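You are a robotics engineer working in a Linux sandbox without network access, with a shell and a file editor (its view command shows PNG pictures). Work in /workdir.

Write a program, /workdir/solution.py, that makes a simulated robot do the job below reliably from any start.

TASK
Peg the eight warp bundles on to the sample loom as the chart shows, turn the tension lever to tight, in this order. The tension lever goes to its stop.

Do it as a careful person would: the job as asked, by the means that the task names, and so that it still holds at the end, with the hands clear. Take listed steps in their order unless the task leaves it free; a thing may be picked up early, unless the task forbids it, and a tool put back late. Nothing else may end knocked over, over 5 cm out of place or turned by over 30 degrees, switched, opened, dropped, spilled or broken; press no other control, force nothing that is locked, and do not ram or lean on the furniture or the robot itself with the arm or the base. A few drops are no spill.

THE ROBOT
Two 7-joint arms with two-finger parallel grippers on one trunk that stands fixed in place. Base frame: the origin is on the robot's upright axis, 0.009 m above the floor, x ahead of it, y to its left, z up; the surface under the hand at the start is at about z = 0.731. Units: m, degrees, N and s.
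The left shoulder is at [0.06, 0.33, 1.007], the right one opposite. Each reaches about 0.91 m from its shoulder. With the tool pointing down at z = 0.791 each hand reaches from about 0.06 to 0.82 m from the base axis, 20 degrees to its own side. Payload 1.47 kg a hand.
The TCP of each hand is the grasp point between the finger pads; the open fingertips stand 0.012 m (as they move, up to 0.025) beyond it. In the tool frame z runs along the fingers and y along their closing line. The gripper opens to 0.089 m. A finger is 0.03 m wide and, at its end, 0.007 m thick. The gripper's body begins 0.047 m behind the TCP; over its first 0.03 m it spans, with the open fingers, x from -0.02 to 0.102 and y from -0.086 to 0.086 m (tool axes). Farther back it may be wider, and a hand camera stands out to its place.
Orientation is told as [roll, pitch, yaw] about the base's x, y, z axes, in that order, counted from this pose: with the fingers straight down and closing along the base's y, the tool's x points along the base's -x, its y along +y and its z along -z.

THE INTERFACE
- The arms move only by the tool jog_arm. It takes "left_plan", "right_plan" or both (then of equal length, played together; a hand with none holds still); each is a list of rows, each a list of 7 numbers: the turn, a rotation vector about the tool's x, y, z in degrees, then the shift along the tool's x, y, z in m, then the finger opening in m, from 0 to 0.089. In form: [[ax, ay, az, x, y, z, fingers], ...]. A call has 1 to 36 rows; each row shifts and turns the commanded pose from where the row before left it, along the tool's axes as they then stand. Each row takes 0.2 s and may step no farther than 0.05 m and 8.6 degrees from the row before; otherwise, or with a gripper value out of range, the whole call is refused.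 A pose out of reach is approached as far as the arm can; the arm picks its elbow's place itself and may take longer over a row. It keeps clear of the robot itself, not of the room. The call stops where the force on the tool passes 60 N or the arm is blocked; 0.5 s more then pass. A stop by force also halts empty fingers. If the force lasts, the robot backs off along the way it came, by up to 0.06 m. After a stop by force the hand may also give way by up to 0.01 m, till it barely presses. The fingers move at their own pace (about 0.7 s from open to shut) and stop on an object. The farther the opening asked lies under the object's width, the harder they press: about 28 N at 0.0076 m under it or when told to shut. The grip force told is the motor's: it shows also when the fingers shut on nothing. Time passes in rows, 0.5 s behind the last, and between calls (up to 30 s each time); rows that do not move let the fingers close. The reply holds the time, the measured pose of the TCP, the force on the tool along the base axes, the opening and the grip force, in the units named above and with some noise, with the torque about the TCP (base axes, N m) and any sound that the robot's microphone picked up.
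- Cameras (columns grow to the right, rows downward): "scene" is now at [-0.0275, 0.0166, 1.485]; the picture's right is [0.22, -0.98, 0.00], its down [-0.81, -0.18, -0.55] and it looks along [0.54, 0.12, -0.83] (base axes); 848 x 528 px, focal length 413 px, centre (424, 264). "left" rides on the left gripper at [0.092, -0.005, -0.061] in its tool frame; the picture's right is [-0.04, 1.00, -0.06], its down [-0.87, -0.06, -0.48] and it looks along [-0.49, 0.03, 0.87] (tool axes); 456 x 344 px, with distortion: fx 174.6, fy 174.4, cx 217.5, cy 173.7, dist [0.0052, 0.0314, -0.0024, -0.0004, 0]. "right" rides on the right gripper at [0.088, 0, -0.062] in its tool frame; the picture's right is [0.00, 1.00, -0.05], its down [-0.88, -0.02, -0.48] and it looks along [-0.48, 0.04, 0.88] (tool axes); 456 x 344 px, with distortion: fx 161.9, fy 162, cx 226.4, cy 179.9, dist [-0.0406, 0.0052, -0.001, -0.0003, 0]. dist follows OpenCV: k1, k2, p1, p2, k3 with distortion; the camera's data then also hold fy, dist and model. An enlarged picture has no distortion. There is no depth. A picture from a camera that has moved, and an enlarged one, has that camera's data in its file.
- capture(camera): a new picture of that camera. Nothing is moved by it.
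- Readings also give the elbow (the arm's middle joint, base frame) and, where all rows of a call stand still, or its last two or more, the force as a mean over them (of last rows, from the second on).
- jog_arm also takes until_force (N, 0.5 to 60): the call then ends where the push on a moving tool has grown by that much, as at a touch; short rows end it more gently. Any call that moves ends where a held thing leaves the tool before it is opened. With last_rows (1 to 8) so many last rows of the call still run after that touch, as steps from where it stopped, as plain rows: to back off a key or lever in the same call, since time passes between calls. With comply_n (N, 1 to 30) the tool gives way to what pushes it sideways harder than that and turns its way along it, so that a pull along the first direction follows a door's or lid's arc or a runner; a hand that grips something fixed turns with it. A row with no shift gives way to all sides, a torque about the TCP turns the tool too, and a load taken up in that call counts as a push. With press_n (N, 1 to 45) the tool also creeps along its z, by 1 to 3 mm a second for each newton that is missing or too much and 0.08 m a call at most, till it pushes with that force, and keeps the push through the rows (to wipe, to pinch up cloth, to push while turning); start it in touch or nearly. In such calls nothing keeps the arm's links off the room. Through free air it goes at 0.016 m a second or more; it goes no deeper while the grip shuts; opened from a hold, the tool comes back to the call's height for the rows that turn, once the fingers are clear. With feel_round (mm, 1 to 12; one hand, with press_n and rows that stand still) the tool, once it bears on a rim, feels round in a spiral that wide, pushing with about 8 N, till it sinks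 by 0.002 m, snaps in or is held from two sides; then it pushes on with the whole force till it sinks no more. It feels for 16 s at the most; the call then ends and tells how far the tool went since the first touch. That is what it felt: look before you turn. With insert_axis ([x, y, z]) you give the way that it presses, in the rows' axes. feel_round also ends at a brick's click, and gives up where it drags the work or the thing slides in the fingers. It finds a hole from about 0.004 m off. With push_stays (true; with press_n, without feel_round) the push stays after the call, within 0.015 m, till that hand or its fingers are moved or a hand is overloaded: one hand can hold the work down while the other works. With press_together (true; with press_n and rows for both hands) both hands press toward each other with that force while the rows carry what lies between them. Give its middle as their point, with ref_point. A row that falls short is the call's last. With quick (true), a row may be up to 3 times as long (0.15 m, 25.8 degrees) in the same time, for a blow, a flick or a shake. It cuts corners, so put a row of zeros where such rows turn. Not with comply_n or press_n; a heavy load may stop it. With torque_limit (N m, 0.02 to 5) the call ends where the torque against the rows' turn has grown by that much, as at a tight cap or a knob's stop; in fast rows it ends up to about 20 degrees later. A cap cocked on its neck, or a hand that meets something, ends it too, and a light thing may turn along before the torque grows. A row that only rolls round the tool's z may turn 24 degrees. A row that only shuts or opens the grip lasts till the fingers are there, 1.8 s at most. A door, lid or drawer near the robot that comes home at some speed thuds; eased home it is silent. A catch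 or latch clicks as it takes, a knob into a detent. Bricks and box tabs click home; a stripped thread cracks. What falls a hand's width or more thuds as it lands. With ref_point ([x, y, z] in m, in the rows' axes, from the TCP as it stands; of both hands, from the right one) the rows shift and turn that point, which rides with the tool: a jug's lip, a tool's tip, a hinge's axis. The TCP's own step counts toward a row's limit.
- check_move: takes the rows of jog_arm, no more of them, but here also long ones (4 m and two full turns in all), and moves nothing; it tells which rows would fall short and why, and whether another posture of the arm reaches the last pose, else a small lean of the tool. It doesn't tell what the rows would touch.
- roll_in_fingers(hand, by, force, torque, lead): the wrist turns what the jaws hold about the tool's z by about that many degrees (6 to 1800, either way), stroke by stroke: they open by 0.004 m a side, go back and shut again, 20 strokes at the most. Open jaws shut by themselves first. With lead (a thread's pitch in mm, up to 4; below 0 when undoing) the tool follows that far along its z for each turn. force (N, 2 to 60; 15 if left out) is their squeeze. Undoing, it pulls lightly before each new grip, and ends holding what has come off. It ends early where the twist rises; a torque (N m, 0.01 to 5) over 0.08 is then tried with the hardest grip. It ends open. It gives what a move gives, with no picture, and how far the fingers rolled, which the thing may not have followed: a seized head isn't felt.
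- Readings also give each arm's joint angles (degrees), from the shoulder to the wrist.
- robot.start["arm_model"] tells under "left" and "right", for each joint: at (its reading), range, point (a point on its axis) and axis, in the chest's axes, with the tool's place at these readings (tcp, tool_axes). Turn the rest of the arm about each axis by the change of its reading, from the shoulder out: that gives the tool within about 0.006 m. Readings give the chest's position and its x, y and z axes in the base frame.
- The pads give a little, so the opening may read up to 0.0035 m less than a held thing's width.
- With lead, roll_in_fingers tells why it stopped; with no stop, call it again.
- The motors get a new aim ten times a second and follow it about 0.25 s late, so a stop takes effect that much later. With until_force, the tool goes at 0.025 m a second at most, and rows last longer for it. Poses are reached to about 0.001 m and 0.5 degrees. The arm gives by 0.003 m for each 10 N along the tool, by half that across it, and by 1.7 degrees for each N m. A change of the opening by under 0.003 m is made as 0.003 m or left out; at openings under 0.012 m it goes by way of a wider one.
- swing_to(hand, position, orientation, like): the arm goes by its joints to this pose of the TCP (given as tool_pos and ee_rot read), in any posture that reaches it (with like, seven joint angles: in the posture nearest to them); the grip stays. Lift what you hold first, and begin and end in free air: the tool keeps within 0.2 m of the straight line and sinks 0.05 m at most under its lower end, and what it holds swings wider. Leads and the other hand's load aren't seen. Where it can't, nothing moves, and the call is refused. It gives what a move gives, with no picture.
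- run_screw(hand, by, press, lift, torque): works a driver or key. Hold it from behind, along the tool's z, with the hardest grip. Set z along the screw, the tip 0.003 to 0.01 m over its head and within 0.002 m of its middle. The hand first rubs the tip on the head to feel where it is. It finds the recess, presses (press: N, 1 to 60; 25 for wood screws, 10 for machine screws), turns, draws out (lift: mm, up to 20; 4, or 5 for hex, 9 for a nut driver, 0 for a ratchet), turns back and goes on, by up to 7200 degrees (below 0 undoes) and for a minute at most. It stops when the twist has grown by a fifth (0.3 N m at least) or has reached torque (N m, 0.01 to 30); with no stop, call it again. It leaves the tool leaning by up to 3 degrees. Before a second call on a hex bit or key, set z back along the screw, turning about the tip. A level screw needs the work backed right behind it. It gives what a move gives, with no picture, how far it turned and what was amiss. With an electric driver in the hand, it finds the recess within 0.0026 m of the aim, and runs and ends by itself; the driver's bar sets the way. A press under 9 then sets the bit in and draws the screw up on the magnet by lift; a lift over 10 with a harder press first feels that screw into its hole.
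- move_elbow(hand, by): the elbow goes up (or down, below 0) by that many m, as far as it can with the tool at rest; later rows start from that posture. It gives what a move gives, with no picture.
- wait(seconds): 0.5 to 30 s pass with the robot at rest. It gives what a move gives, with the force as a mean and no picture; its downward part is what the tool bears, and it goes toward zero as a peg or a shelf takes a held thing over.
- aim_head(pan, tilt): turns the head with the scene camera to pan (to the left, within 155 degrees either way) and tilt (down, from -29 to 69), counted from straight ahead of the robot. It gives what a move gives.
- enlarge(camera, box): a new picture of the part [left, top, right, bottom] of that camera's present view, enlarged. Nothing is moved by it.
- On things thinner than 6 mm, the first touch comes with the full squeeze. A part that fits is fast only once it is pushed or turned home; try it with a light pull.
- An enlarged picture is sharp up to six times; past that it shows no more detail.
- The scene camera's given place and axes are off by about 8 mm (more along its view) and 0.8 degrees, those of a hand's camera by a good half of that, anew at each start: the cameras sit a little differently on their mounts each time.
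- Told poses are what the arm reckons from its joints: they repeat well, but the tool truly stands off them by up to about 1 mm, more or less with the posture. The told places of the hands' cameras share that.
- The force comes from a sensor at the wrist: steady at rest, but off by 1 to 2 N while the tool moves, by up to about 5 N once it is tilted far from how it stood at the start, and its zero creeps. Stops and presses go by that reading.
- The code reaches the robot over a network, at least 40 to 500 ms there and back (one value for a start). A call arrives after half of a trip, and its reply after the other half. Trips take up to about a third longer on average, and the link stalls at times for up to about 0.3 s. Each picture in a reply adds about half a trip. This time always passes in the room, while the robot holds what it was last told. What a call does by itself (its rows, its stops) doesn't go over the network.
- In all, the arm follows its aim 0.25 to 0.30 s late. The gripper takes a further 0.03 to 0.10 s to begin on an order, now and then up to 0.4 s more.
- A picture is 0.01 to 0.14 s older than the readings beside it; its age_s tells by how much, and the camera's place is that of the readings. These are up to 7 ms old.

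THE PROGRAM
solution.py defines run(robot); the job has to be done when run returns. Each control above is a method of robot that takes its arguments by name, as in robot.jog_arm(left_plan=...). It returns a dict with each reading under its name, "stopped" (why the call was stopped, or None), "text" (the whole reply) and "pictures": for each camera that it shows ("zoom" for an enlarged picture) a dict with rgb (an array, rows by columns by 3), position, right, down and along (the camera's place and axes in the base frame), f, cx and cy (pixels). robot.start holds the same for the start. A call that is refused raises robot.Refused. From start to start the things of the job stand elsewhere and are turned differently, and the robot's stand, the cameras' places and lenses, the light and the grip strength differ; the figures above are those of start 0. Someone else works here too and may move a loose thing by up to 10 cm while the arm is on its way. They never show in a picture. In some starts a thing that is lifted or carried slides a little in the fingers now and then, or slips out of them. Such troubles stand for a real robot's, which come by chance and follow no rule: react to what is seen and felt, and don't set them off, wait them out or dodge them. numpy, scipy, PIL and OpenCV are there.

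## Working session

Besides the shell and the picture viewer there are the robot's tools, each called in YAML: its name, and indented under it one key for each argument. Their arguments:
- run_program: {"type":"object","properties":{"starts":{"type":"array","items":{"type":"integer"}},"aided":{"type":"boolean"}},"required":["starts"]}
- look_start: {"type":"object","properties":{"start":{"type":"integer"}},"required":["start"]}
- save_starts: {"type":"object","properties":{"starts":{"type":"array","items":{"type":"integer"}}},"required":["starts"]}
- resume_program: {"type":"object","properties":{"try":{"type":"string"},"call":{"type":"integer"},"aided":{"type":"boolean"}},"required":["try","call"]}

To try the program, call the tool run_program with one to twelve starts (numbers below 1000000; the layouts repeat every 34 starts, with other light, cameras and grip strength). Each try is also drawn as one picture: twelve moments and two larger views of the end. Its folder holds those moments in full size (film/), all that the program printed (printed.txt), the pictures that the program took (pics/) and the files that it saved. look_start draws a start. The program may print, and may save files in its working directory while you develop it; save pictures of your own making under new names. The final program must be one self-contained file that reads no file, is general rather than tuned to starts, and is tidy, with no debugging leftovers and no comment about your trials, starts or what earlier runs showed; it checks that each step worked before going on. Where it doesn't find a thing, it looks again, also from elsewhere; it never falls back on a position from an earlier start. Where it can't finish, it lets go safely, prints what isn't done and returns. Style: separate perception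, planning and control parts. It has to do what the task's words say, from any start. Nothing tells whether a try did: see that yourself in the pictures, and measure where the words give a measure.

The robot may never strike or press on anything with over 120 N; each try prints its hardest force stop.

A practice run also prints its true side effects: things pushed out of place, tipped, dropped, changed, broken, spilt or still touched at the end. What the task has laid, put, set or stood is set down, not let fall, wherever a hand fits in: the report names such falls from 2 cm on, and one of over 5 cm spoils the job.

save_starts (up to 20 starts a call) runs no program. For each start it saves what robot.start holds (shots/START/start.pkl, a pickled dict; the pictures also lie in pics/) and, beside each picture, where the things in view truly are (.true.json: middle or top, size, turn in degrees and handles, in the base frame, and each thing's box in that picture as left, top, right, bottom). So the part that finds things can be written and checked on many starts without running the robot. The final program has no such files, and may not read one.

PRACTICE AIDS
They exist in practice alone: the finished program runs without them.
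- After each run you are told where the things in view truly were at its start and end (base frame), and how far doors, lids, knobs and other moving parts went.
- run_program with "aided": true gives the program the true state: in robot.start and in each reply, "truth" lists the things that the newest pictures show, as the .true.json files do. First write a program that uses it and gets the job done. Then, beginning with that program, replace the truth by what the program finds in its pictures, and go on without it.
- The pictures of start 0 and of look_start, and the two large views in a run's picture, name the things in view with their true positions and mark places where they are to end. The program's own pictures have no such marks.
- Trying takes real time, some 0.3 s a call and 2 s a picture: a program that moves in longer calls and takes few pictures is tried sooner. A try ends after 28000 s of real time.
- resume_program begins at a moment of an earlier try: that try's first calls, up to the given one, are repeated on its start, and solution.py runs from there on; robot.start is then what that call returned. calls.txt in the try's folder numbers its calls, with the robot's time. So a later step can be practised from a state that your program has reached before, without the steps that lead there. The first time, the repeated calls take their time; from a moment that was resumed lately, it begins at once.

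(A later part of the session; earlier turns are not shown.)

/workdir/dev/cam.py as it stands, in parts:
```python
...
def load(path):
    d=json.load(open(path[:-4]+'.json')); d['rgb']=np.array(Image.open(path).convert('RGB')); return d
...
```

```bash
mkdir -p /workdir/src && cd /workdir && cat > src/a_head.py <<'EOF'
"""Warp the sample loom as its chart shows, then pull the tension lever to tight.

One hand lifts a bundle off the table. Its pegs hang head down, so each hand in turn catches one
from below, along the peg's axis. Both hands then lay the cord into its lane and press the pegs home.
Lengths are in metres and angles in degrees; poses are 4 x 4 matrices in the base frame.
"""
import itertools
from dataclasses import dataclass, field

import cv2
import numpy as np
from scipy import ndimage, optimize
from scipy.spatial import cKDTree
from scipy.spatial.transform import Rotation

X, Y, Z = np.eye(3)


# ======================================================================================
# Geometry
# ======================================================================================

def norm(v):
    return np.linalg.norm(v, axis=-1)


def unit(v):
    v = np.asarray(v, float)
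    return v / np.maximum(np.linalg.norm(v, axis=-1, keepdims=True), 1e-12)


def turn(axis, degrees):
    return Rotation.from_rotvec(unit(axis) * degrees, degrees=True).as_matrix()


def rotvec(matrix):
    return Rotation.from_matrix(matrix).as_rotvec(degrees=True)


def wrap(degrees):
    return (degrees + 180.0) % 360.0 - 180.0


def heading(v):
    return np.degrees(np.arctan2(v[1], v[0]))


def angle_between(a, b):
    return np.degrees(np.arccos(np.clip(unit(a) @ unit(b), -1.0, 1.0)))


def pose_of(position=(0.0, 0.0, 0.0), axes=np.eye(3)):
    pose = np.eye(4)
    pose[:3, :3], pose[:3, 3] = axes, position
    return pose


def inverse(pose):
    return pose_of(-pose[:3, :3].T @ pose[:3, 3], pose[:3, :3].T)


def apply(pose, points):
    return np.asarray(points, float) @ pose[:3, :3].T + pose[:3, 3]


def shifted(pose, by):
    return pose_of(pose[:3, 3] + by, pose[:3, :3])


def at_height(pose, z):
    return shifted(pose, (z - pose[2, 3]) * Z)


def blend(a, b, share):
    between = Rotation.from_rotvec(share * rotvec(a[:3, :3].T @ b[:3, :3]), degrees=True).as_matrix()
    return pose_of(a[:3, 3] + share * (b[:3, 3] - a[:3, 3]), a[:3, :3] @ between)


def axes_from(z, x):
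    """Right-handed axes with this z and an x as near as can be to the one given."""
    z = unit(z)
    y = unit(np.cross(z, x))
    return np.column_stack([np.cross(y, z), y, z])


def lattice(*ticks):
    return np.stack(np.meshgrid(*ticks, indexing="ij"), -1)


FINGERS_DOWN = axes_from(-Z, -X)


EOF
cat > src/b_view.py <<'EOF'
# ======================================================================================
# Perception: pictures
# ======================================================================================

@dataclass
class View:
    """A picture without distortion; the pose's axes are its right, down and along."""
    rgb: np.ndarray
    pose: np.ndarray
    f: float
    centre: np.ndarray

    @property
    def eye(self):
        return self.pose[:3, 3]

    def seen_from(self, pose):
        return View(self.rgb, pose, self.f, self.centre)

    def project(self, points):
        local = (np.asarray(points, float) - self.eye) @ self.pose[:3, :3]
        return self.f * local[..., :2] / np.maximum(local[..., 2:], 1e-4) + self.centre

    def rays(self, pixels):
        flat = (np.asarray(pixels, float) - self.centre) / self.f
        return unit(np.concatenate([flat, np.ones_like(flat[..., :1])], -1) @ self.pose[:3, :3].T)

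    def on_level(self, pixels, z):
        rays = self.rays(pixels)
        return self.eye + rays * ((z - self.eye[2]) / rays[..., 2])[..., None]

    def shows(self, points, margin=0.0):
        pixels = self.project(points)
        return np.all((pixels >= margin) & (pixels <= np.array(self.rgb.shape[1::-1]) - 1 - margin), -1)

    def colours(self, points):
        """Colours seen at a two-dimensional array of points."""
        return sample(self.rgb, self.project(points))


def sample(image, pixels):
    return cv2.remap(image, np.clip(pixels, -9.0, 9999.0).astype(np.float32), None, cv2.INTER_LINEAR,
                     borderMode=cv2.BORDER_REPLICATE)


def blur(image, sigma):
    return cv2.GaussianBlur(image.astype(np.float32), (0, 0), sigma)


def disc(radius):
    ticks = np.arange(-int(radius), int(radius) + 1)
    return (norm(lattice(ticks, ticks)) <= radius).astype(np.uint8)


def peaks(score, spacing, least):
    """Row and column of the local maxima, best first."""
    found = np.argwhere((score >= ndimage.maximum_filter(score, spacing)) & (score > least))
    return found[np.argsort(-score[tuple(found.T)])]


def camera_pose(picture):
    axes = np.column_stack([picture["right"], picture["down"], picture["along"]])
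    return pose_of(picture["position"], Rotation.from_matrix(axes).as_matrix())


def view_of(picture):
    return View(picture["rgb"].astype(np.float32), camera_pose(picture), float(picture["f"]),
                np.array([picture["cx"], picture["cy"]]) - 0.5)


EOF
cat > src/c_loom.py <<'EOF'
# ======================================================================================
# Perception: the loom
# ======================================================================================

LANES = 8
APRON, BACK = 0, 1
HOLE_RADIUS = 0.0046
ROUGH_BAR_HEIGHT = 0.80


@dataclass
class Loom:
    """Its frame lies on the apron bar's top amid the holes, x toward the back bar, y toward lane 1."""
    frame: np.ndarray
    pitch: float
    span: float
    rise: float

    @staticmethod
    def from_numbers(numbers):
        return Loom(pose_of(numbers[:3], turn(Z, np.degrees(numbers[3]))), *numbers[4:7])

    def numbers(self):
        return np.r_[self.frame[:3, 3], np.radians(self.yaw), self.pitch, self.span, self.rise]

    @property
    def yaw(self):
        return heading(self.frame[:3, 0])

    @property
    def holes(self):
        """Indexed by bar and lane."""
        across = np.outer((LANES - 1) / 2 - np.arange(LANES), Y) * self.pitch
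        return apply(self.frame, np.stack([across, across + [self.span, 0.0, self.rise]]))

    def point(self, x, y, z):
        return apply(self.frame, [x, y, z])

    def local(self, points):
        return apply(inverse(self.frame), points)


def centre_hole(view, guess):
    """The middle of the dark round hole near this point, on the point's level; None if there is none."""
    angles = np.linspace(0.0, 2 * np.pi, 32, endpoint=False)
    spokes = np.column_stack([np.cos(angles), np.sin(angles), 0 * angles])
    radii = np.linspace(0.001, 0.0085, 51)
    terms = np.column_stack([spokes[:, :2], np.ones(len(spokes))])
    for _ in range(3):
        if not view.shows(guess + radii[-1] * spokes).all():
            return None
        red = view.colours(guess + spokes[:, None] * radii[:, None])[..., 0]
        dark, light = np.median(red[:, :8]), np.median(red[:, -8:])
        level = 0.55 * dark + 0.45 * light
        edge = radii[0] + (radii[1] - radii[0]) * (np.maximum.accumulate(red, 1) < level).sum(1)
        fit = np.linalg.lstsq(terms, edge, rcond=None)[0]
        guess = guess + [fit[0], fit[1], 0.0]
    is_round = np.std(edge - terms @ fit) < 0.0004 and abs(fit[2] - HOLE_RADIUS) < 0.0012
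    return guess if is_round and dark < 0.8 * light else None


def dark_spots(view, middle, reach):
    """Points of the level through `middle` that look like holes."""
    ticks = np.arange(-reach, reach, 0.001)
    points = middle + lattice(ticks, ticks, [0.0])[:, :, 0]
    red = blur(np.log(view.colours(points)[..., 0] + 10.0), 1.0)
    depth = blur(cv2.morphologyEx(red, cv2.MORPH_BLACKHAT, disc(7.5)), 2.5) * view.shows(points)
    spots = [centre_hole(view, points[i, j]) for i, j in peaks(depth, 11, 0.12)[:250]]
    return np.array([spot for spot in spots if spot is not None]).reshape(-1, 3)


def find_loom(view, middle):
    """The loom as two parallel rows of eight evenly spaced holes; None if they are not in view."""
    spots = dark_spots(view, middle, 0.36)
    if len(spots) < 2 * LANES - 2:
        return None
    tree = cKDTree(spots)
    rows = []
    for left, right in itertools.permutations(spots, 2):
        if 0.17 < norm(left - right) < 0.26 and abs(wrap(heading(left - right) - 90.0)) < 50.0:
            hits = np.sum(tree.query(np.linspace(left, right, LANES))[0] < 0.002)
            if hits >= LANES - 1:
                rows.append((hits, (left + right) / 2, left - right))
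    best, most = None, 0
    for (hits, apron, across), (more_hits, back, _) in itertools.permutations(rows, 2):
        frame = pose_of(apron, turn(Z, heading(across) - 90.0))
        span, offset, _ = apply(inverse(frame), back)
        if 0.17 < span < 0.29 and abs(offset) < 0.012 and hits + more_hits > most:
            best, most = Loom(frame, norm(across) / (LANES - 1), span, 0.0), hits + more_hits
    return best


def sight_holes(view, loom):
    """Pairs of a hole's flat index and its pixel, for the holes found near where they should be."""
    expected = loom.holes.reshape(-1, 3)
    spots = dark_spots(view, expected.mean(0), 0.19)
    if len(spots) < 4:
        return []
    tree = cKDTree(spots)
    offsets = [d for d in (spots[:, None] - expected).reshape(-1, 3) if norm(d) < 0.025] + [np.zeros(3)]
    offset = max(offsets, key=lambda d: np.sum(tree.query(expected + d)[0] < 0.008) - 30 * norm(d))
    gaps, nearest = tree.query(expected + offset)
    return [(k, view.project(spots[nearest[k]])) for k in np.flatnonzero(gaps < 0.011)]


def adjust(loom, sightings):
    """Fit the loom and the error of each camera's mount to holes sighted from many sides.

    sightings maps a camera to pairs of a view and what sight_holes found in it.
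    Returns the loom, each camera's correction and the typical miss in metres.
    """
    def corrections(numbers):
        return {camera: pose_of(six[:3], Rotation.from_rotvec(six[3:]).as_matrix())
                for camera, six in zip(sightings, numbers[7:].reshape(-1, 6))}

    def misses(numbers):
        holes = Loom.from_numbers(numbers).holes.reshape(-1, 3)
        result = []
        for camera, correction in corrections(numbers).items():
            for view, found in sightings[camera]:
                points = holes[[k for k, _ in found]]
                error = view.seen_from(view.pose @ correction).project(points) - [pixel for _, pixel in found]
                result.append((error * norm(points - view.eye)[:, None] / view.f).ravel())
        return np.concatenate(result)

    spread = np.tile([0.004] * 3 + [0.01] * 3, len(sightings))
    fit = optimize.least_squares(lambda n: np.r_[misses(n) / 0.001, n[7:] / spread],
                                 np.r_[loom.numbers(), 0 * spread], loss="soft_l1", x_scale=0.001)
    return Loom.from_numbers(fit.x), corrections(fit.x), float(np.median(np.abs(misses(fit.x))))


EOF
cat > src/m_kin.py <<'EOF'
# ======================================================================================
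# Planning: the arms
# ======================================================================================

class Kinematics:
    """One arm's joints, in degrees."""

    def __init__(self, model, chest):
        self.at, self.limits = np.array(model["at"]), np.array(model["range"])
        self.points = apply(chest, model["point"])
        self.axes = unit(np.array(model["axis"]) @ chest[:3, :3].T)
        self.skews = np.array([np.cross(np.eye(3), axis) for axis in self.axes])
        tool_axes = Rotation.from_matrix(np.array(model["tool_axes"]).T).as_matrix()
        self.tool = chest @ pose_of(model["tcp"], tool_axes)
        self.shoulder = self.points[0]

    def forward(self, joints):
        """The tool's pose, and a point and the direction of each joint's axis."""
        moved, points, axes = np.eye(4), [], []
        for angle, point, axis, skew in zip(np.radians(joints - self.at), self.points, self.axes, self.skews):
            points.append(apply(moved, point))
            axes.append(moved[:3, :3] @ axis)
            turned = np.eye(3) + np.sin(angle) * skew + (1 - np.cos(angle)) * skew @ skew
            moved = moved @ pose_of(point - turned @ point, turned)
        return moved @ self.tool, np.array(points), np.array(axes)

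    def solve(self, goal, joints, free=np.ones(7)):
        """The posture nearest to `joints` that reaches the goal, limits aside; None if there is none."""
        for _ in range(50):
            tool, points, axes = self.forward(joints)
            error = np.r_[goal[:3, 3] - tool[:3, 3], 0.3 * np.radians(rotvec(goal[:3, :3] @ tool[:3, :3].T))]
            if norm(error) < 3e-4:
                return joints
            jacobian = np.vstack([np.cross(axes, tool[:3, 3] - points).T, 0.3 * axes.T]) * free
            step = np.degrees(jacobian.T @ np.linalg.solve(jacobian @ jacobian.T + 2e-4 * np.eye(6), error))
            joints = joints + step * min(1.0, 20.0 / np.abs(step).max())
        return None

    def spare(self, joints):
        """How far the posture is from the nearest joint limit."""
        return np.min([joints - self.limits[:, 0], self.limits[:, 1] - joints])

    def elbow_up(self, goal):
        """The posture with the elbow on top and the wrist bent the natural way; None if out of reach."""
        seed = np.array([0.0, 10.0, 0.0, 100.0, 0.0, 80.0, 0.0])
        facing = heading(self.forward(seed)[0][:3, 3] - self.shoulder)
        wrist = goal[:3, 3] - 0.25 * goal[:3, 2]
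        seed[0] = wrap(heading(wrist - self.shoulder) - facing) * np.sign(self.axes[0, 2])
        seeds = [seed + [0, 0, 0, 0, twist, 0, 0] for twist in range(-150, 151, 50)]
        seed = max(seeds, key=lambda joints: self.forward(joints)[0][:3, 2] @ goal[:3, 2])
        tool, _, axes = self.forward(seed)
        seed[6] = heading(tool[:3, :3].T @ goal[:3, 0]) * np.sign(axes[6] @ tool[:3, 2])
        joints = self.solve(goal, seed, free=np.array([1, 1, 0, 1, 1, 1, 1]))
        if joints is None:
            return None
        joints = wrap(joints)
        return joints if self.spare(joints) > 4.0 else None


EOF
cat > src/p_rig.py <<'EOF'
# ======================================================================================
# Control: moving and looking
# ======================================================================================

WIDE_OPEN = 0.089
MOST_ROWS = 36
CLEAR_SIGHT = turn(Y, -19.0) @ Z   # in tool axes: where the hand camera sees past the fingers


class Trouble(Exception):
    """A step did not work."""


class Hand:
    """One arm with its gripper and camera."""

    def __init__(self, rig, name):
        self.rig, self.name = rig, name
        self.side = 1.0 if name == "left" else -1.0
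        start = rig.robot.start
        chest = pose_of(start["chest position"], np.array(start["chest axes"]).T)
        self.kinematics = Kinematics(start["arm_model"][name], chest)
        self.lens = start["pictures"][name]
        self.told_mount = inverse(self.pose) @ camera_pose(self.lens)
        self.correction = np.eye(4)
        self.balance = np.ones(3, np.float32)
        self.aim = self.pose
        self.opening = min(self.width, WIDE_OPEN)

    def reading(self, name):
        return np.array(self.rig.readings[f"{self.name}_{name}"], float)

    @property
    def pose(self):
        axes = Rotation.from_euler("xyz", self.reading("ee_rot"), degrees=True).as_matrix() @ FINGERS_DOWN
        return pose_of(self.reading("tool_pos"), axes)

    @property
    def width(self):
        return float(self.reading("gripper_width"))

    @property
    def joints(self):
        return self.reading("joint angles")

    @property
    def mount(self):
        return self.told_mount @ self.correction

    @property
    def other(self):
        return self.rig.right if self is self.rig.left else self.rig.left

    def move(self, *poses, opening=None, **options):
        if opening is not None:
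            self.opening = opening
        return self.rig.move({self: poses}, **options)

    def grip(self, opening):
        return self.move(self.aim, opening=opening)

    def swing(self, goal):
        joints = self.kinematics.elbow_up(goal)
        if joints is None:
            raise Trouble(f"the {self.name} hand cannot reach {np.round(goal[:3, 3], 2)}")
        angles = Rotation.from_matrix(goal[:3, :3] @ FINGERS_DOWN.T).as_euler("xyz", degrees=True)
        reply = self.rig.call("swing_to", hand=self.name, position=goal[:3, 3].tolist(),
                              orientation=angles.tolist(), like=joints.tolist())
        self.aim = goal
        if not self.arrived(reply):
            raise Trouble(f"the {self.name} arm was stopped on its way")

    def arrived(self, reply):
        """Whether the tool is where it was sent; if not, later moves go on from where it is."""
        off = inverse(self.aim) @ self.pose
        if reply["stopped"] or norm(off[:3, 3]) > 0.004 or norm(rotvec(off[:3, :3])) > 2.5:
            self.aim = self.pose
            return False
        return True

    def viewpoint(self, target, distance, yaw, tilt=0.0, sway=0.0):
        """The tool pose that puts the camera over the target, looking down but for tilt and sway."""
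        axes = turn(Z, yaw) @ turn(X, sway) @ turn(Y, 19.0 - tilt) @ FINGERS_DOWN
        return pose_of(target - axes @ (self.mount[:3, 3] + distance * CLEAR_SIGHT), axes)

    def box_round(self, points):
        """The part of the camera's own picture that holds these points."""
        lens = self.lens
        local = apply(inverse(self.pose @ self.mount), np.reshape(points, (-1, 3)))
        flat = np.clip(local[:, :2] / np.maximum(local[:, 2:], 1e-3), -1.7, 1.7)
        squared = np.minimum(norm(flat) ** 2, 2.0)[:, None]
        k1, k2 = lens.get("dist", [0.0, 0.0])[:2]
        pixels = lens["f"] * flat * (1 + k1 * squared + k2 * squared ** 2) + [lens["cx"], lens["cy"]]
        size = np.array(lens["rgb"].shape[1::-1])
        low = np.clip(pixels.min(0), 0, size - 40)
        return np.r_[low, np.clip(pixels.max(0), low + 40, size)]

    def enlarge(self, box):
        picture = self.rig.call("enlarge", camera=self.name, box=[int(round(b)) for b in box])["pictures"]["zoom"]
        view = view_of(picture)
        return View(view.rgb * self.balance, view.pose @ self.correction, view.f, view.centre)

    def look(self, points, margin=0.0):
        """An enlarged picture of these points and a margin round them."""
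        around = np.reshape(points, (-1, 1, 3)) + margin * np.vstack([np.eye(3), -np.eye(3)])
        return self.enlarge(self.box_round(around))


class Rig:
    """The robot with its two hands and its latest readings."""

    def __init__(self, robot):
        self.robot = robot
        self.readings = robot.start
        self.left, self.right = self.hands = Hand(self, "left"), Hand(self, "right")

    def call(self, control, **arguments):
        try:
            reply = getattr(self.robot, control)(**arguments)
        except self.robot.Refused as refusal:
            raise Trouble(f"{control} was refused: {refusal}") from refusal
        if "left_tool_pos" in reply:
            self.readings = reply
        return reply

    def wait(self, seconds):
        return self.call("wait", seconds=seconds)

    def move(self, paths, step=0.045, swivel=8.0, **options):
        """Take the hands through their poses together, in rows of at most this step and swivel.

        Returns whether all arrived.
        """
        tracks = {hand: [hand.aim] for hand in paths}
        for goals in zip(*paths.values()):
            legs = [(track, track[-1], goal) for track, goal in zip(tracks.values(), goals)]
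            ways = [inverse(origin) @ goal for _, origin, goal in legs]
            count = int(max(max(norm(way[:3, 3]) / step, norm(rotvec(way[:3, :3])) / swivel) for way in ways)) + 1
            for track, origin, goal in legs:
                track += [blend(origin, goal, (k + 1) / count) for k in range(count)]
        for first in range(0, len(next(iter(tracks.values()))) - 1, MOST_ROWS):
            plans = {}
            for hand, track in tracks.items():
                part = track[first:first + MOST_ROWS + 1]
                ways = [inverse(a) @ b for a, b in zip(part, part[1:])]
                plans[f"{hand.name}_plan"] = [np.r_[rotvec(w[:3, :3]), w[:3, 3], hand.opening].tolist() for w in ways]
            reply = self.call("jog_arm", **plans, **options)
            for hand, track in tracks.items():
                hand.aim = track[:first + MOST_ROWS + 1][-1]
            if not all([hand.arrived(reply) for hand in tracks]):
                return False
        return True


EOF
cat > dev/t_survey.py <<'EOF'
import pickle, time
def run(robot):
    rig = Rig(robot); L,R = rig.hands; out={}
    mid=np.array([0.5,0.08,ROUGH_BAR_HEIGHT])
    R.swing(pose_of([0.42,-0.36,1.06],turn(Z,60)@FINGERS_DOWN))
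    L.swing(L.viewpoint(mid,0.40,-80))
    v=L.look(mid,0.27)
    loom=find_loom(v,mid); print(loom.numbers().round(4))
    sight={}
    c=loom.holes.mean((0,1))
    for h in rig.hands:
        s=h.side; sight[h.name]=[]
        if h is R: L.swing(pose_of([0.42,0.45,1.06],turn(Z,-60)@FINGERS_DOWN))
        for i,(d,yaw,tilt,sway) in enumerate([(0.30,-90,10,0),(0.22,-90,40,0),(0.24,-20,30,0),(0.24,-90,15,-25),(0.26,-150,0,0)]):
            g=h.viewpoint(c,d,loom.yaw+s*yaw,tilt,s*sway)
            try: h.swing(g)
            except Trouble as e: print(h.name,i,e); continue
            v=h.look(loom.holes,0.025); f=sight_holes(v,loom); print(h.name,i,len(f),g[:3,3].round(2),rig.readings['t'],end='; ')
            if len(f)>=4: sight[h.name].append((v,f))
        # chart
        ch=loom.point(0.38,0.36,0.04)
        try:
            h.swing(h.viewpoint(ch,0.36,loom.yaw-15,50) if h is L else h.viewpoint(ch,0.55,loom.yaw+40,60))
            out['chart',h.name]=h.look(ch,0.26)
        except Trouble as e: print(e)
        for k,(y,tilt) in enumerate([(0.33,0),(0.33,18)]):
            t=loom.point(0.13,s*y,-0.065)
            try: h.swing(h.viewpoint(t,0.40,loom.yaw-s*90,tilt))
            except Trouble as e: print(e); continue
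            pts=[loom.point(x,s*yy,-0.065) for x in(-0.12,0.38) for yy in (0.12,0.58)]
            b=h.box_round(pts); tiles=[h.enlarge(b)]
            n=3 if k==0 else 2
            xs=np.linspace(b[0],b[2],3); ys=np.linspace(b[1],b[3],n+1)
            for i in range(2):
                for j in range(n): tiles.append(h.enlarge([max(0,xs[i]-2),max(0,ys[j]-2),min(456,xs[i+1]+2),min(344,ys[j+1]+2)]))
            out['side',h.name,k]=tiles
        out['fingers',h.name]=(h.look(apply(h.pose,[[0,0.05,0],[0,-0.05,0]]),0.025),h.pose)
    t0=time.process_time()
    loom,corr,miss=adjust(loom,sight); print('\n',loom.numbers().round(4),miss,time.process_time()-t0)
    for k,v in corr.items(): print(k,(v[:3,3]*1000).round(1),rotvec(v[:3,:3]).round(2))
    def pk(o):
        if isinstance(o,View): return dict(view=1,rgb=o.rgb.astype(np.uint8),pose=o.pose,f=o.f,centre=o.centre)
        if isinstance(o,(list,tuple)): return [pk(x) for x in o]
        if isinstance(o,dict): return {k:pk(x) for k,x in o.items()}
        return o
    out.update(sight=sight,loom=loom.numbers(),corr=corr)
    pickle.dump(pk(out),open('survey.pkl','wb'))
EOF
cat src/[a-p]_*.py dev/t_survey.py > solution.py
```

```text
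(no output)
```

run_program:
  starts: [0,1]
  aided: true

```text
start 0: the program ran to its end; ended at 67 s after 52 calls; force stops 0; side effects: none; picture: runs/007_start0/film.png
truly, at the start (base frame, m): warp bundle middle [0.52, 0.491, 0.74]; warp peg middle [0.56, 0.601, 0.744], turned 131.0 degrees; warp peg middle [0.48, 0.381, 0.738], turned -49.0 degrees; warp bundle middle [0.532, -0.129, 0.74]; warp peg middle [0.502, -0.217, 0.744], turned 134.0 degrees; warp peg middle [0.532, -0.016, 0.738], turned 153.0 degrees; warp bundle middle [0.59, 0.553, 0.743]; warp peg middle [0.479, 0.535, 0.744], turned -97.0 degrees; warp peg middle [0.701, 0.548, 0.738], turned -150.0 degrees; warp bundle middle [0.602, -0.172, 0.744]; warp peg middle [0.496, -0.147, 0.744], turned 155.0 degrees; warp peg middle [0.709, -0.178, 0.738], turned 165.0 degrees; warp bundle middle [0.548, 0.341, 0.733]; warp peg middle [0.435, 0.363, 0.738], turned 107.0 degrees; warp peg middle [0.669, 0.334, 0.738], turned -89.0 degrees; warp bundle middle [0.314, -0.078, 0.707]
truly, at the end (base frame, m): warp bundle middle [0.52, 0.491, 0.74]; warp peg middle [0.56, 0.601, 0.744], turned 131.0 degrees; warp peg middle [0.48, 0.381, 0.738], turned -49.0 degrees; warp bundle middle [0.532, -0.129, 0.74]; warp peg middle [0.502, -0.217, 0.744], turned 134.0 degrees; warp peg middle [0.532, -0.016, 0.738], turned 153.0 degrees; warp bundle middle [0.59, 0.553, 0.743]; warp peg middle [0.479, 0.535, 0.744], turned -97.0 degrees; warp peg middle [0.701, 0.548, 0.738], turned -150.0 degrees; warp bundle middle [0.602, -0.172, 0.744]; warp peg middle [0.496, -0.147, 0.744], turned 155.0 degrees; warp peg middle [0.709, -0.178, 0.738], turned 165.0 degrees; warp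 bundle middle [0.548, 0.341, 0.733]; warp peg middle [0.435, 0.363, 0.738], turned 107.0 degrees; warp peg middle [0.669, 0.334, 0.738], turned -89.0 degrees; warp bundle middle [0.314, -0.078, 0.707]
[0.4223 0.1812 0.8    0.0076 0.0308 0.2354 0.    ]
left 0 16 [0.55 0.15 1.02] 15.1; left 1 16 [0.55 0.22 0.94] 17.0; left 2 the left hand cannot reach [0.53 0.19 0.97]
left 3 14 [0.62 0.16 0.95] 19.9; left 4 16 [0.49 0.14 0.97] 23.0; right 0 the right hand cannot reach [0.54 0.21 1.02]
right 1 16 [0.54 0.14 0.94] 36.7; right 2 16 [0.52 0.17 0.96] 43.1; right 3 the right hand cannot reach [0.61 0.2  0.95]
right 4 16 [0.49 0.21 0.97] 49.0; 
 [ 4.238e-01  1.720e-01  8.050e-01  4.900e-03  3.000e-02  2.298e-01
 -2.000e-04] 0.00016794371831953936 0.05303152
left [0.1 4.5 4.2] [-0.23 -0.1   0.02]
right [-4.9  1.4 -5.9] [-0.1   0.1   0.19]

start 1: the program ran to its end; ended at 77 s after 54 calls; force stops 0; side effects: none; picture: runs/007_start1/film.png
truly, at the start (base frame, m): warp bundle middle [0.478, 0.448, 0.739]; warp peg middle [0.416, 0.471, 0.744], turned 61.0 degrees; warp peg middle [0.531, 0.511, 0.744], turned 11.0 degrees; warp bundle middle [0.629, -0.241, 0.748]; warp peg middle [0.574, -0.257, 0.744], turned -157.0 degrees; warp peg middle [0.734, -0.235, 0.738], turned -59.0 degrees; warp bundle middle [0.448, 0.362, 0.734]; warp peg middle [0.333, 0.373, 0.738], turned 169.0 degrees; warp peg middle [0.565, 0.354, 0.738], turned -42.0 degrees; warp bundle middle [0.592, -0.24, 0.741]; warp peg middle [0.608, -0.331, 0.738], turned -60.0 degrees; warp peg middle [0.607, -0.22, 0.744], turned -20.0 degrees; warp bundle middle [0.539, 0.388, 0.737]; warp peg middle [0.421, 0.41, 0.744], turned 129.0 degrees; warp peg middle [0.655,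 0.354, 0.738], turned -151.0 degrees; warp bundle middle [0.545, -0.161, 0.743]
truly, at the end (base frame, m): warp bundle middle [0.478, 0.448, 0.739]; warp peg middle [0.416, 0.471, 0.744], turned 61.0 degrees; warp peg middle [0.531, 0.511, 0.744], turned 11.0 degrees; warp bundle middle [0.629, -0.241, 0.748]; warp peg middle [0.574, -0.257, 0.744], turned -157.0 degrees; warp peg middle [0.734, -0.235, 0.738], turned -59.0 degrees; warp bundle middle [0.448, 0.362, 0.734]; warp peg middle [0.333, 0.373, 0.738], turned 169.0 degrees; warp peg middle [0.565, 0.354, 0.738], turned -42.0 degrees; warp bundle middle [0.592, -0.24, 0.741]; warp peg middle [0.608, -0.331, 0.738], turned -60.0 degrees; warp peg middle [0.607, -0.22, 0.744], turned -20.0 degrees; warp bundle middle [0.539, 0.388, 0.737]; warp peg middle [0.421, 0.41, 0.744], turned 129.0 degrees; warp peg middle [0.655, 0.354, 0.738], turned -151.0 degrees; warp bundle middle [0.545, -0.161, 0.743]
[0.4    0.1461 0.8    0.1113 0.0306 0.234  0.    ]
left 0 16 [0.51 0.14 1.02] 14.7; left 1 14 [0.51 0.2  0.94] 16.7; left 2 12 [0.49 0.16 0.96] 23.0; left 3 11 [0.58 0.15 0.95] 29.8; left 4 15 [0.46 0.13 0.97] 32.4; right 0 the right hand cannot reach [0.52 0.18 1.02]
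right 1 16 [0.53 0.12 0.94] 46.3; right 2 13 [0.5  0.14 0.96] 52.8; right 3 the right hand cannot reach [0.59 0.19 0.95]
right 4 15 [0.46 0.19 0.97] 58.8; 
 [4.008e-01 1.412e-01 8.066e-01 1.105e-01 2.990e-02 2.292e-01 1.000e-04] 0.00012628199137655572 0.045973669999999967
left [-0.9  1.4  1.1] [-0.3  -0.11 -0.05]
right [  3.8  -2.  -13.1] [-0.02  0.3  -0.34]
```

```bash
cd /workdir; ls -la --time-style=full-iso runs/007* runs/008* | grep -v json
```

```text
runs/007_start0:
total 17900
drwxr-xr-x 4 agent agent     4096 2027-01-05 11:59:03.722722649 +0000 .
drwxr-xr-x 9 agent agent     4096 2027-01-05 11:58:08.946720647 +0000 ..
-rw-r--r-- 1 agent agent      942 1970-01-01 00:00:00.000000000 +0000 calls.txt
drwxr-xr-x 2 agent agent     4096 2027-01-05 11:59:03.714722648 +0000 film
-rw-r--r-- 1 agent agent  1643434 1970-01-01 00:00:00.000000000 +0000 film.png
drwxr-xr-x 2 agent agent     4096 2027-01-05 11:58:58.725838547 +0000 pics
-rw-r--r-- 1 agent agent      640 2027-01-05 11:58:58.786722468 +0000 printed.txt
-rw-r--r-- 1 agent agent    22934 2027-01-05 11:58:07.060028556 +0000 solution.py
-rw-r--r-- 1 agent agent 16633551 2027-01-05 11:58:58.838722470 +0000 survey.pkl

runs/007_start1:
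total 18144
drwxr-xr-x 4 agent agent     4096 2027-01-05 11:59:11.142722920 +0000 .
drwxr-xr-x 9 agent agent     4096 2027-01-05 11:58:08.946720647 +0000 ..
-rw-r--r-- 1 agent agent      979 1970-01-01 00:00:00.000000000 +0000 calls.txt
drwxr-xr-x 2 agent agent     4096 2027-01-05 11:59:11.134722920 +0000 film
-rw-r--r-- 1 agent agent  1418908 1970-01-01 00:00:00.000000000 +0000 film.png
drwxr-xr-x 2 agent agent     4096 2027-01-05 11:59:05.974204465 +0000 pics
-rw-r--r-- 1 agent agent      630 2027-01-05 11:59:06.026722733 +0000 printed.txt
-rw-r--r-- 1 agent agent    22934 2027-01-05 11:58:08.950711564 +0000 solution.py
-rw-r--r-- 1 agent agent 17108684 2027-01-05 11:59:06.046722734 +0000 survey.pklls: cannot access 'runs/008*': No such file or directory
```

```bash
cd /workdir; cat >> src/b_view.py <<'EOF'
def stitch(whole, parts):
    """One sharp view from a wide picture and enlargements of its parts, evened out in exposure."""
    scale = min(part.f for part in parts) / whole.f

    def spread(view, image):
        zoom = scale * whole.f / view.f
        matrix = np.column_stack([zoom * np.eye(2), scale * whole.centre - zoom * view.centre])
        return cv2.warpAffine(image, matrix, tuple(int(scale * (n - 1)) for n in whole.rgb.shape[1::-1]))

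    base = spread(whole, whole.rgb)
    rgb = base.copy()
    for part in parts:
        inside = cv2.erode(spread(part, np.ones(part.rgb.shape[:2], np.float32)), disc(3)) > 0.99
        sharp = spread(part, part.rgb)[inside]
        ranks = np.linspace(1, 99, 15)
        levels = [np.r_[0.0, np.percentile(pixels, ranks), 400.0] for pixels in (sharp, base[inside])]
        rgb[inside] = np.interp(sharp, *levels)
    return View(rgb, whole.pose, scale * whole.f, scale * whole.centre)


EOF
cat > dev/lib.py <<'EOF'
import glob, pickle, sys, os, time, json
for _f in sorted(glob.glob('/workdir/src/[a-z]_*.py')): exec(compile(open(_f).read(), _f, 'exec'))
from PIL import Image
np.set_printoptions(precision=4, suppress=True, linewidth=200)
def unpk(o):
    if isinstance(o,dict) and o.get('view')==1: return View(o['rgb'].astype(np.float32),o['pose'],o['f'],o['centre'])
    if isinstance(o,list): return [unpk(x) for x in o]
    if isinstance(o,dict): return {k:unpk(x) for k,x in o.items()}
    return o
def loadpk(p): return unpk(pickle.load(open(p,'rb')))
def u8(a):
    a=np.clip(a,0,255).astype(np.uint8)
    return np.ascontiguousarray(np.repeat(a[...,None],3,2) if a.ndim==2 else a)
def show(ims,cols=None,path='/tmp/m.png',maxw=1800,labels=None):
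    ims=[u8(i) for i in ims]; cols=cols or len(ims)
    h=max(i.shape[0] for i in ims); w=max(i.shape[1] for i in ims)
    W=np.zeros((h*((len(ims)+cols-1)//cols),w*cols,3),np.uint8)
    for k,i in enumerate(ims):
        if labels: cv2.putText(i,str(labels[k]),(2,14),0,0.5,(255,255,0),1)
        W[(k//cols)*h:(k//cols)*h+i.shape[0],(k%cols)*w:(k%cols)*w+i.shape[1]]=i
    im=Image.fromarray(W)
    if im.width>maxw: im=im.resize((maxw,int(im.height*maxw/im.width)),Image.LANCZOS)
    im.save(path)
EOF
python3 -c "
exec(open('dev/lib.py').read())
d=loadpk('runs/007_start1/survey.pkl')
ims=[]
for h in('left','right'):
    t=d['side',h,0]; v=stitch(t[0],t[1:]); print(v.rgb.shape,v.f,[x.f for x in t]); ims.append(v.rgb)
show(ims)
show([d['chart','left'].rgb,d['chart','right'].rgb,d['fingers','left'][0].rgb,d['sight']['left'][1][0].rgb],path='/tmp/m2.png')
"
```

```text
(697, 917, 3) 546.9 [271.1, 551.1, 547.8, 546.9, 552.1, 549.8, 549.4]
(726, 955, 3) 580.8 [276.6, 580.8, 596.7, 599.2, 597.5, 604.4, 604.8]
```

View /tmp/m.png

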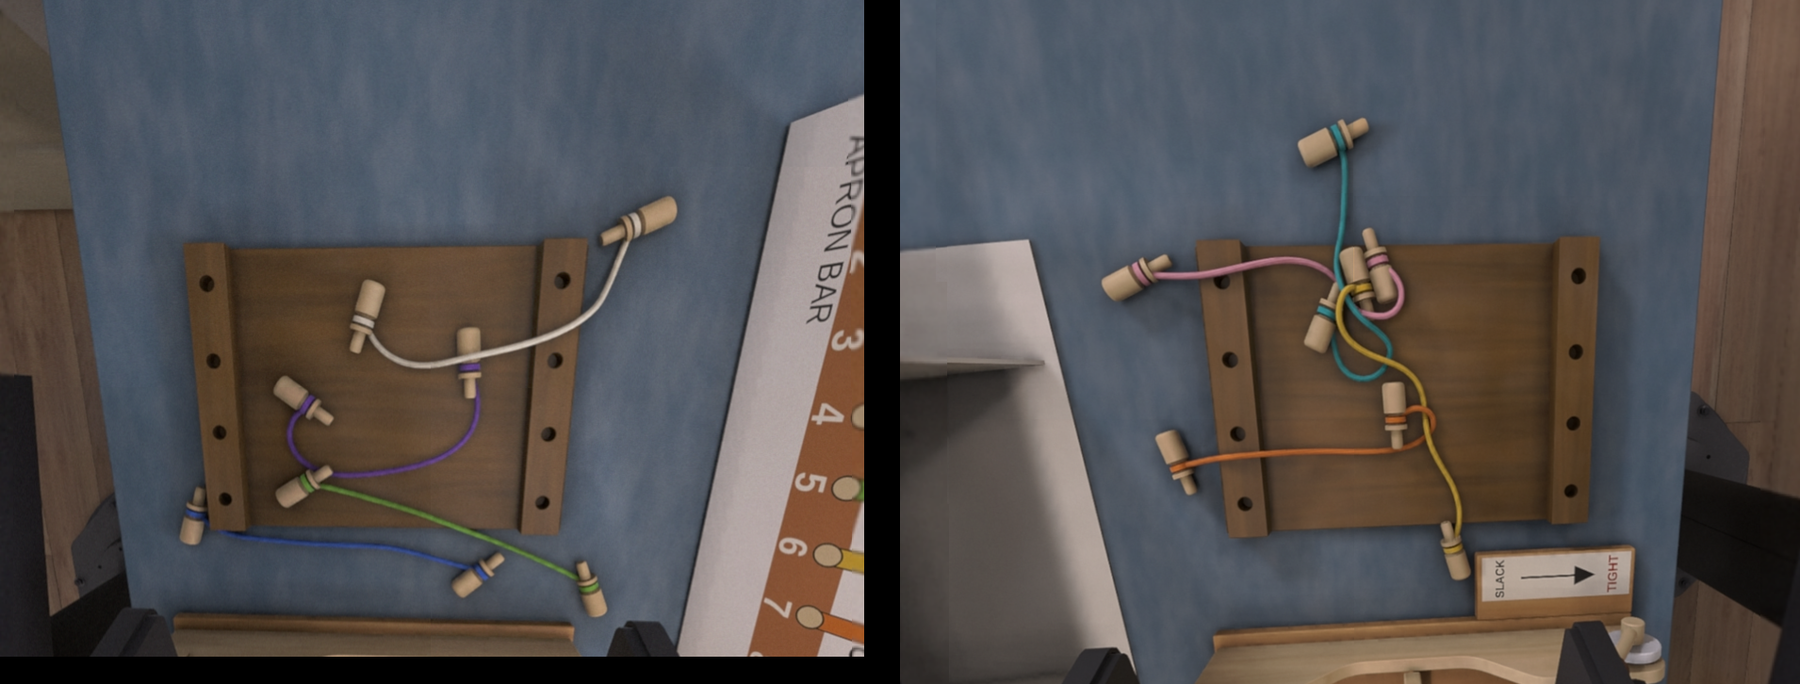

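View /tmp/m2.png

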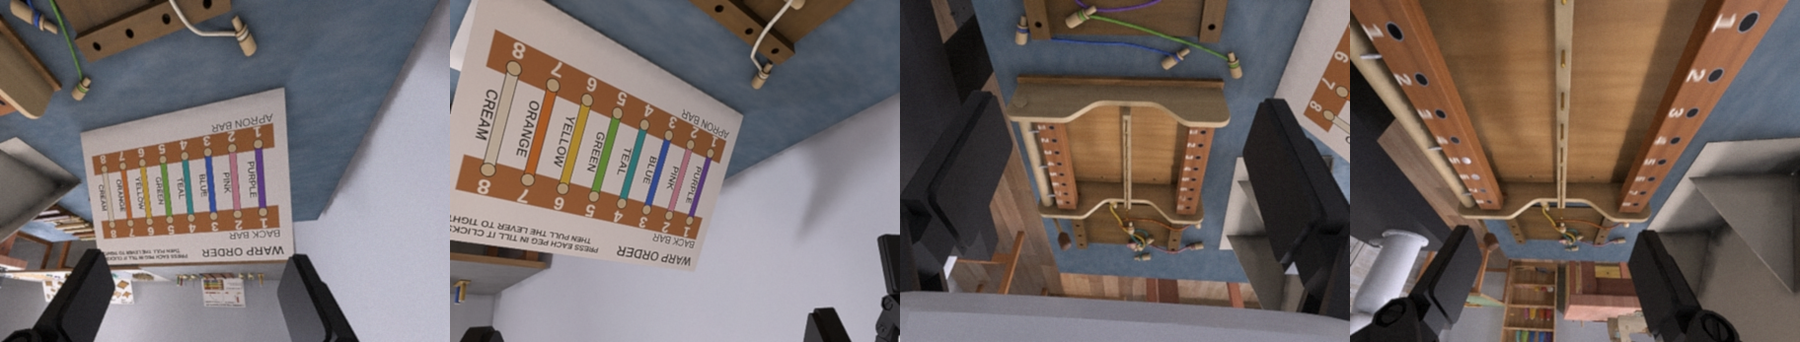

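```bash
cd /workdir; python3 - <<'EOF'
s=open('src/p_rig.py').read()
i=s.index("    def viewpoint("); j=s.index("    def box_round")
s=s[:i]+'''    def bearing(self, target):
        return heading(target - self.kinematics.shoulder)

    def viewpoint(self, target, distance, yaw, tilt=0.0, toward=0.0):
        """The tool pose that shows the target from this distance, looking down but for a tilt toward a heading."""
        axes = turn(turn(Z, toward) @ Y, -tilt) @ turn(Z, yaw) @ turn(Y, 19.0) @ FINGERS_DOWN
        return pose_of(target - axes @ (self.mount[:3, 3] + distance * CLEAR_SIGHT), axes)

'''+s[j:]
open('src/p_rig.py','w').write(s)
s=open('dev/t_survey.py').read()
s=s.replace("[(0.30,-90,10,0),(0.22,-90,40,0),(0.24,-20,30,0),(0.24,-90,15,-25),(0.26,-150,0,0)]","[(0.25,25,30,0),(0.22,70,35,-60),(0.36,100,25,0),(0.22,130,30,70),(0.20,185,0,0)]")
s=s.replace("g=h.viewpoint(c,d,loom.yaw+s*yaw,tilt,s*sway)","g=h.viewpoint(c,d,h.bearing(c)-s*yaw,tilt,h.bearing(c)+s*sway)")
s=s.replace("print(h.name,i,len(f),g[:3,3].round(2),rig.readings['t'],end='; ')","print(len(f),rig.readings['t'],end='; ')")
s=s.replace("h.swing(h.viewpoint(ch,0.36,loom.yaw-15,50) if h is L else h.viewpoint(ch,0.55,loom.yaw+40,60))","h.swing(h.viewpoint(ch,0.36 if h is L else 0.55,h.bearing(ch)-s*60,50 if h is L else 60,h.bearing(ch)-15))").replace("ch=loom.point(0.38,0.36,0.04)","ch=loom.point(0.40,0.30,0.04)")
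s=s.replace("h.swing(h.viewpoint(t,0.40,loom.yaw-s*90,tilt))","h.swing(h.viewpoint(t,0.40,loom.yaw-s*90,tilt,loom.yaw))").replace("[(0.33,0),(0.33,18)]","[(0.30,0),(0.30,15)]").replace("n=3 if k==0 else 2","n=2").replace("(0.12,0.58)","(0.11,0.53)")
s=s.replace("        out['fingers',h.name]=(h.look(apply(h.pose,[[0,0.05,0],[0,-0.05,0]]),0.025),h.pose)\n","")
s=s.replace("        # chart\n","""        out['lever',h.name]=h.look(loom.point(-0.03,-0.17,0.0),0.1)
        fs=[]
        for w in (0.089,0.03,0.089):
            if fs: h.grip(w)
            if len(fs)<2: fs.append((h.look(apply(h.pose,[[0,w/2,0.005],[0,-w/2,0.005]]),0.025),h.pose,h.width))
        out['fingers',h.name]=fs
""")
s=s.replace("loom.numbers().round(4),miss,time.process_time()-t0)","loom.numbers().round(4).tolist(),round(miss*1000,2))").replace("; print(loom.numbers().round(4))","")
open('dev/t_survey.py','w').write(s)
EOF
cat src/[a-p]_*.py dev/t_survey.py > solution.py; df -h /workdir | tail -1
```

```text
/dev/vda        252G  1.5G   80G   2% /
```

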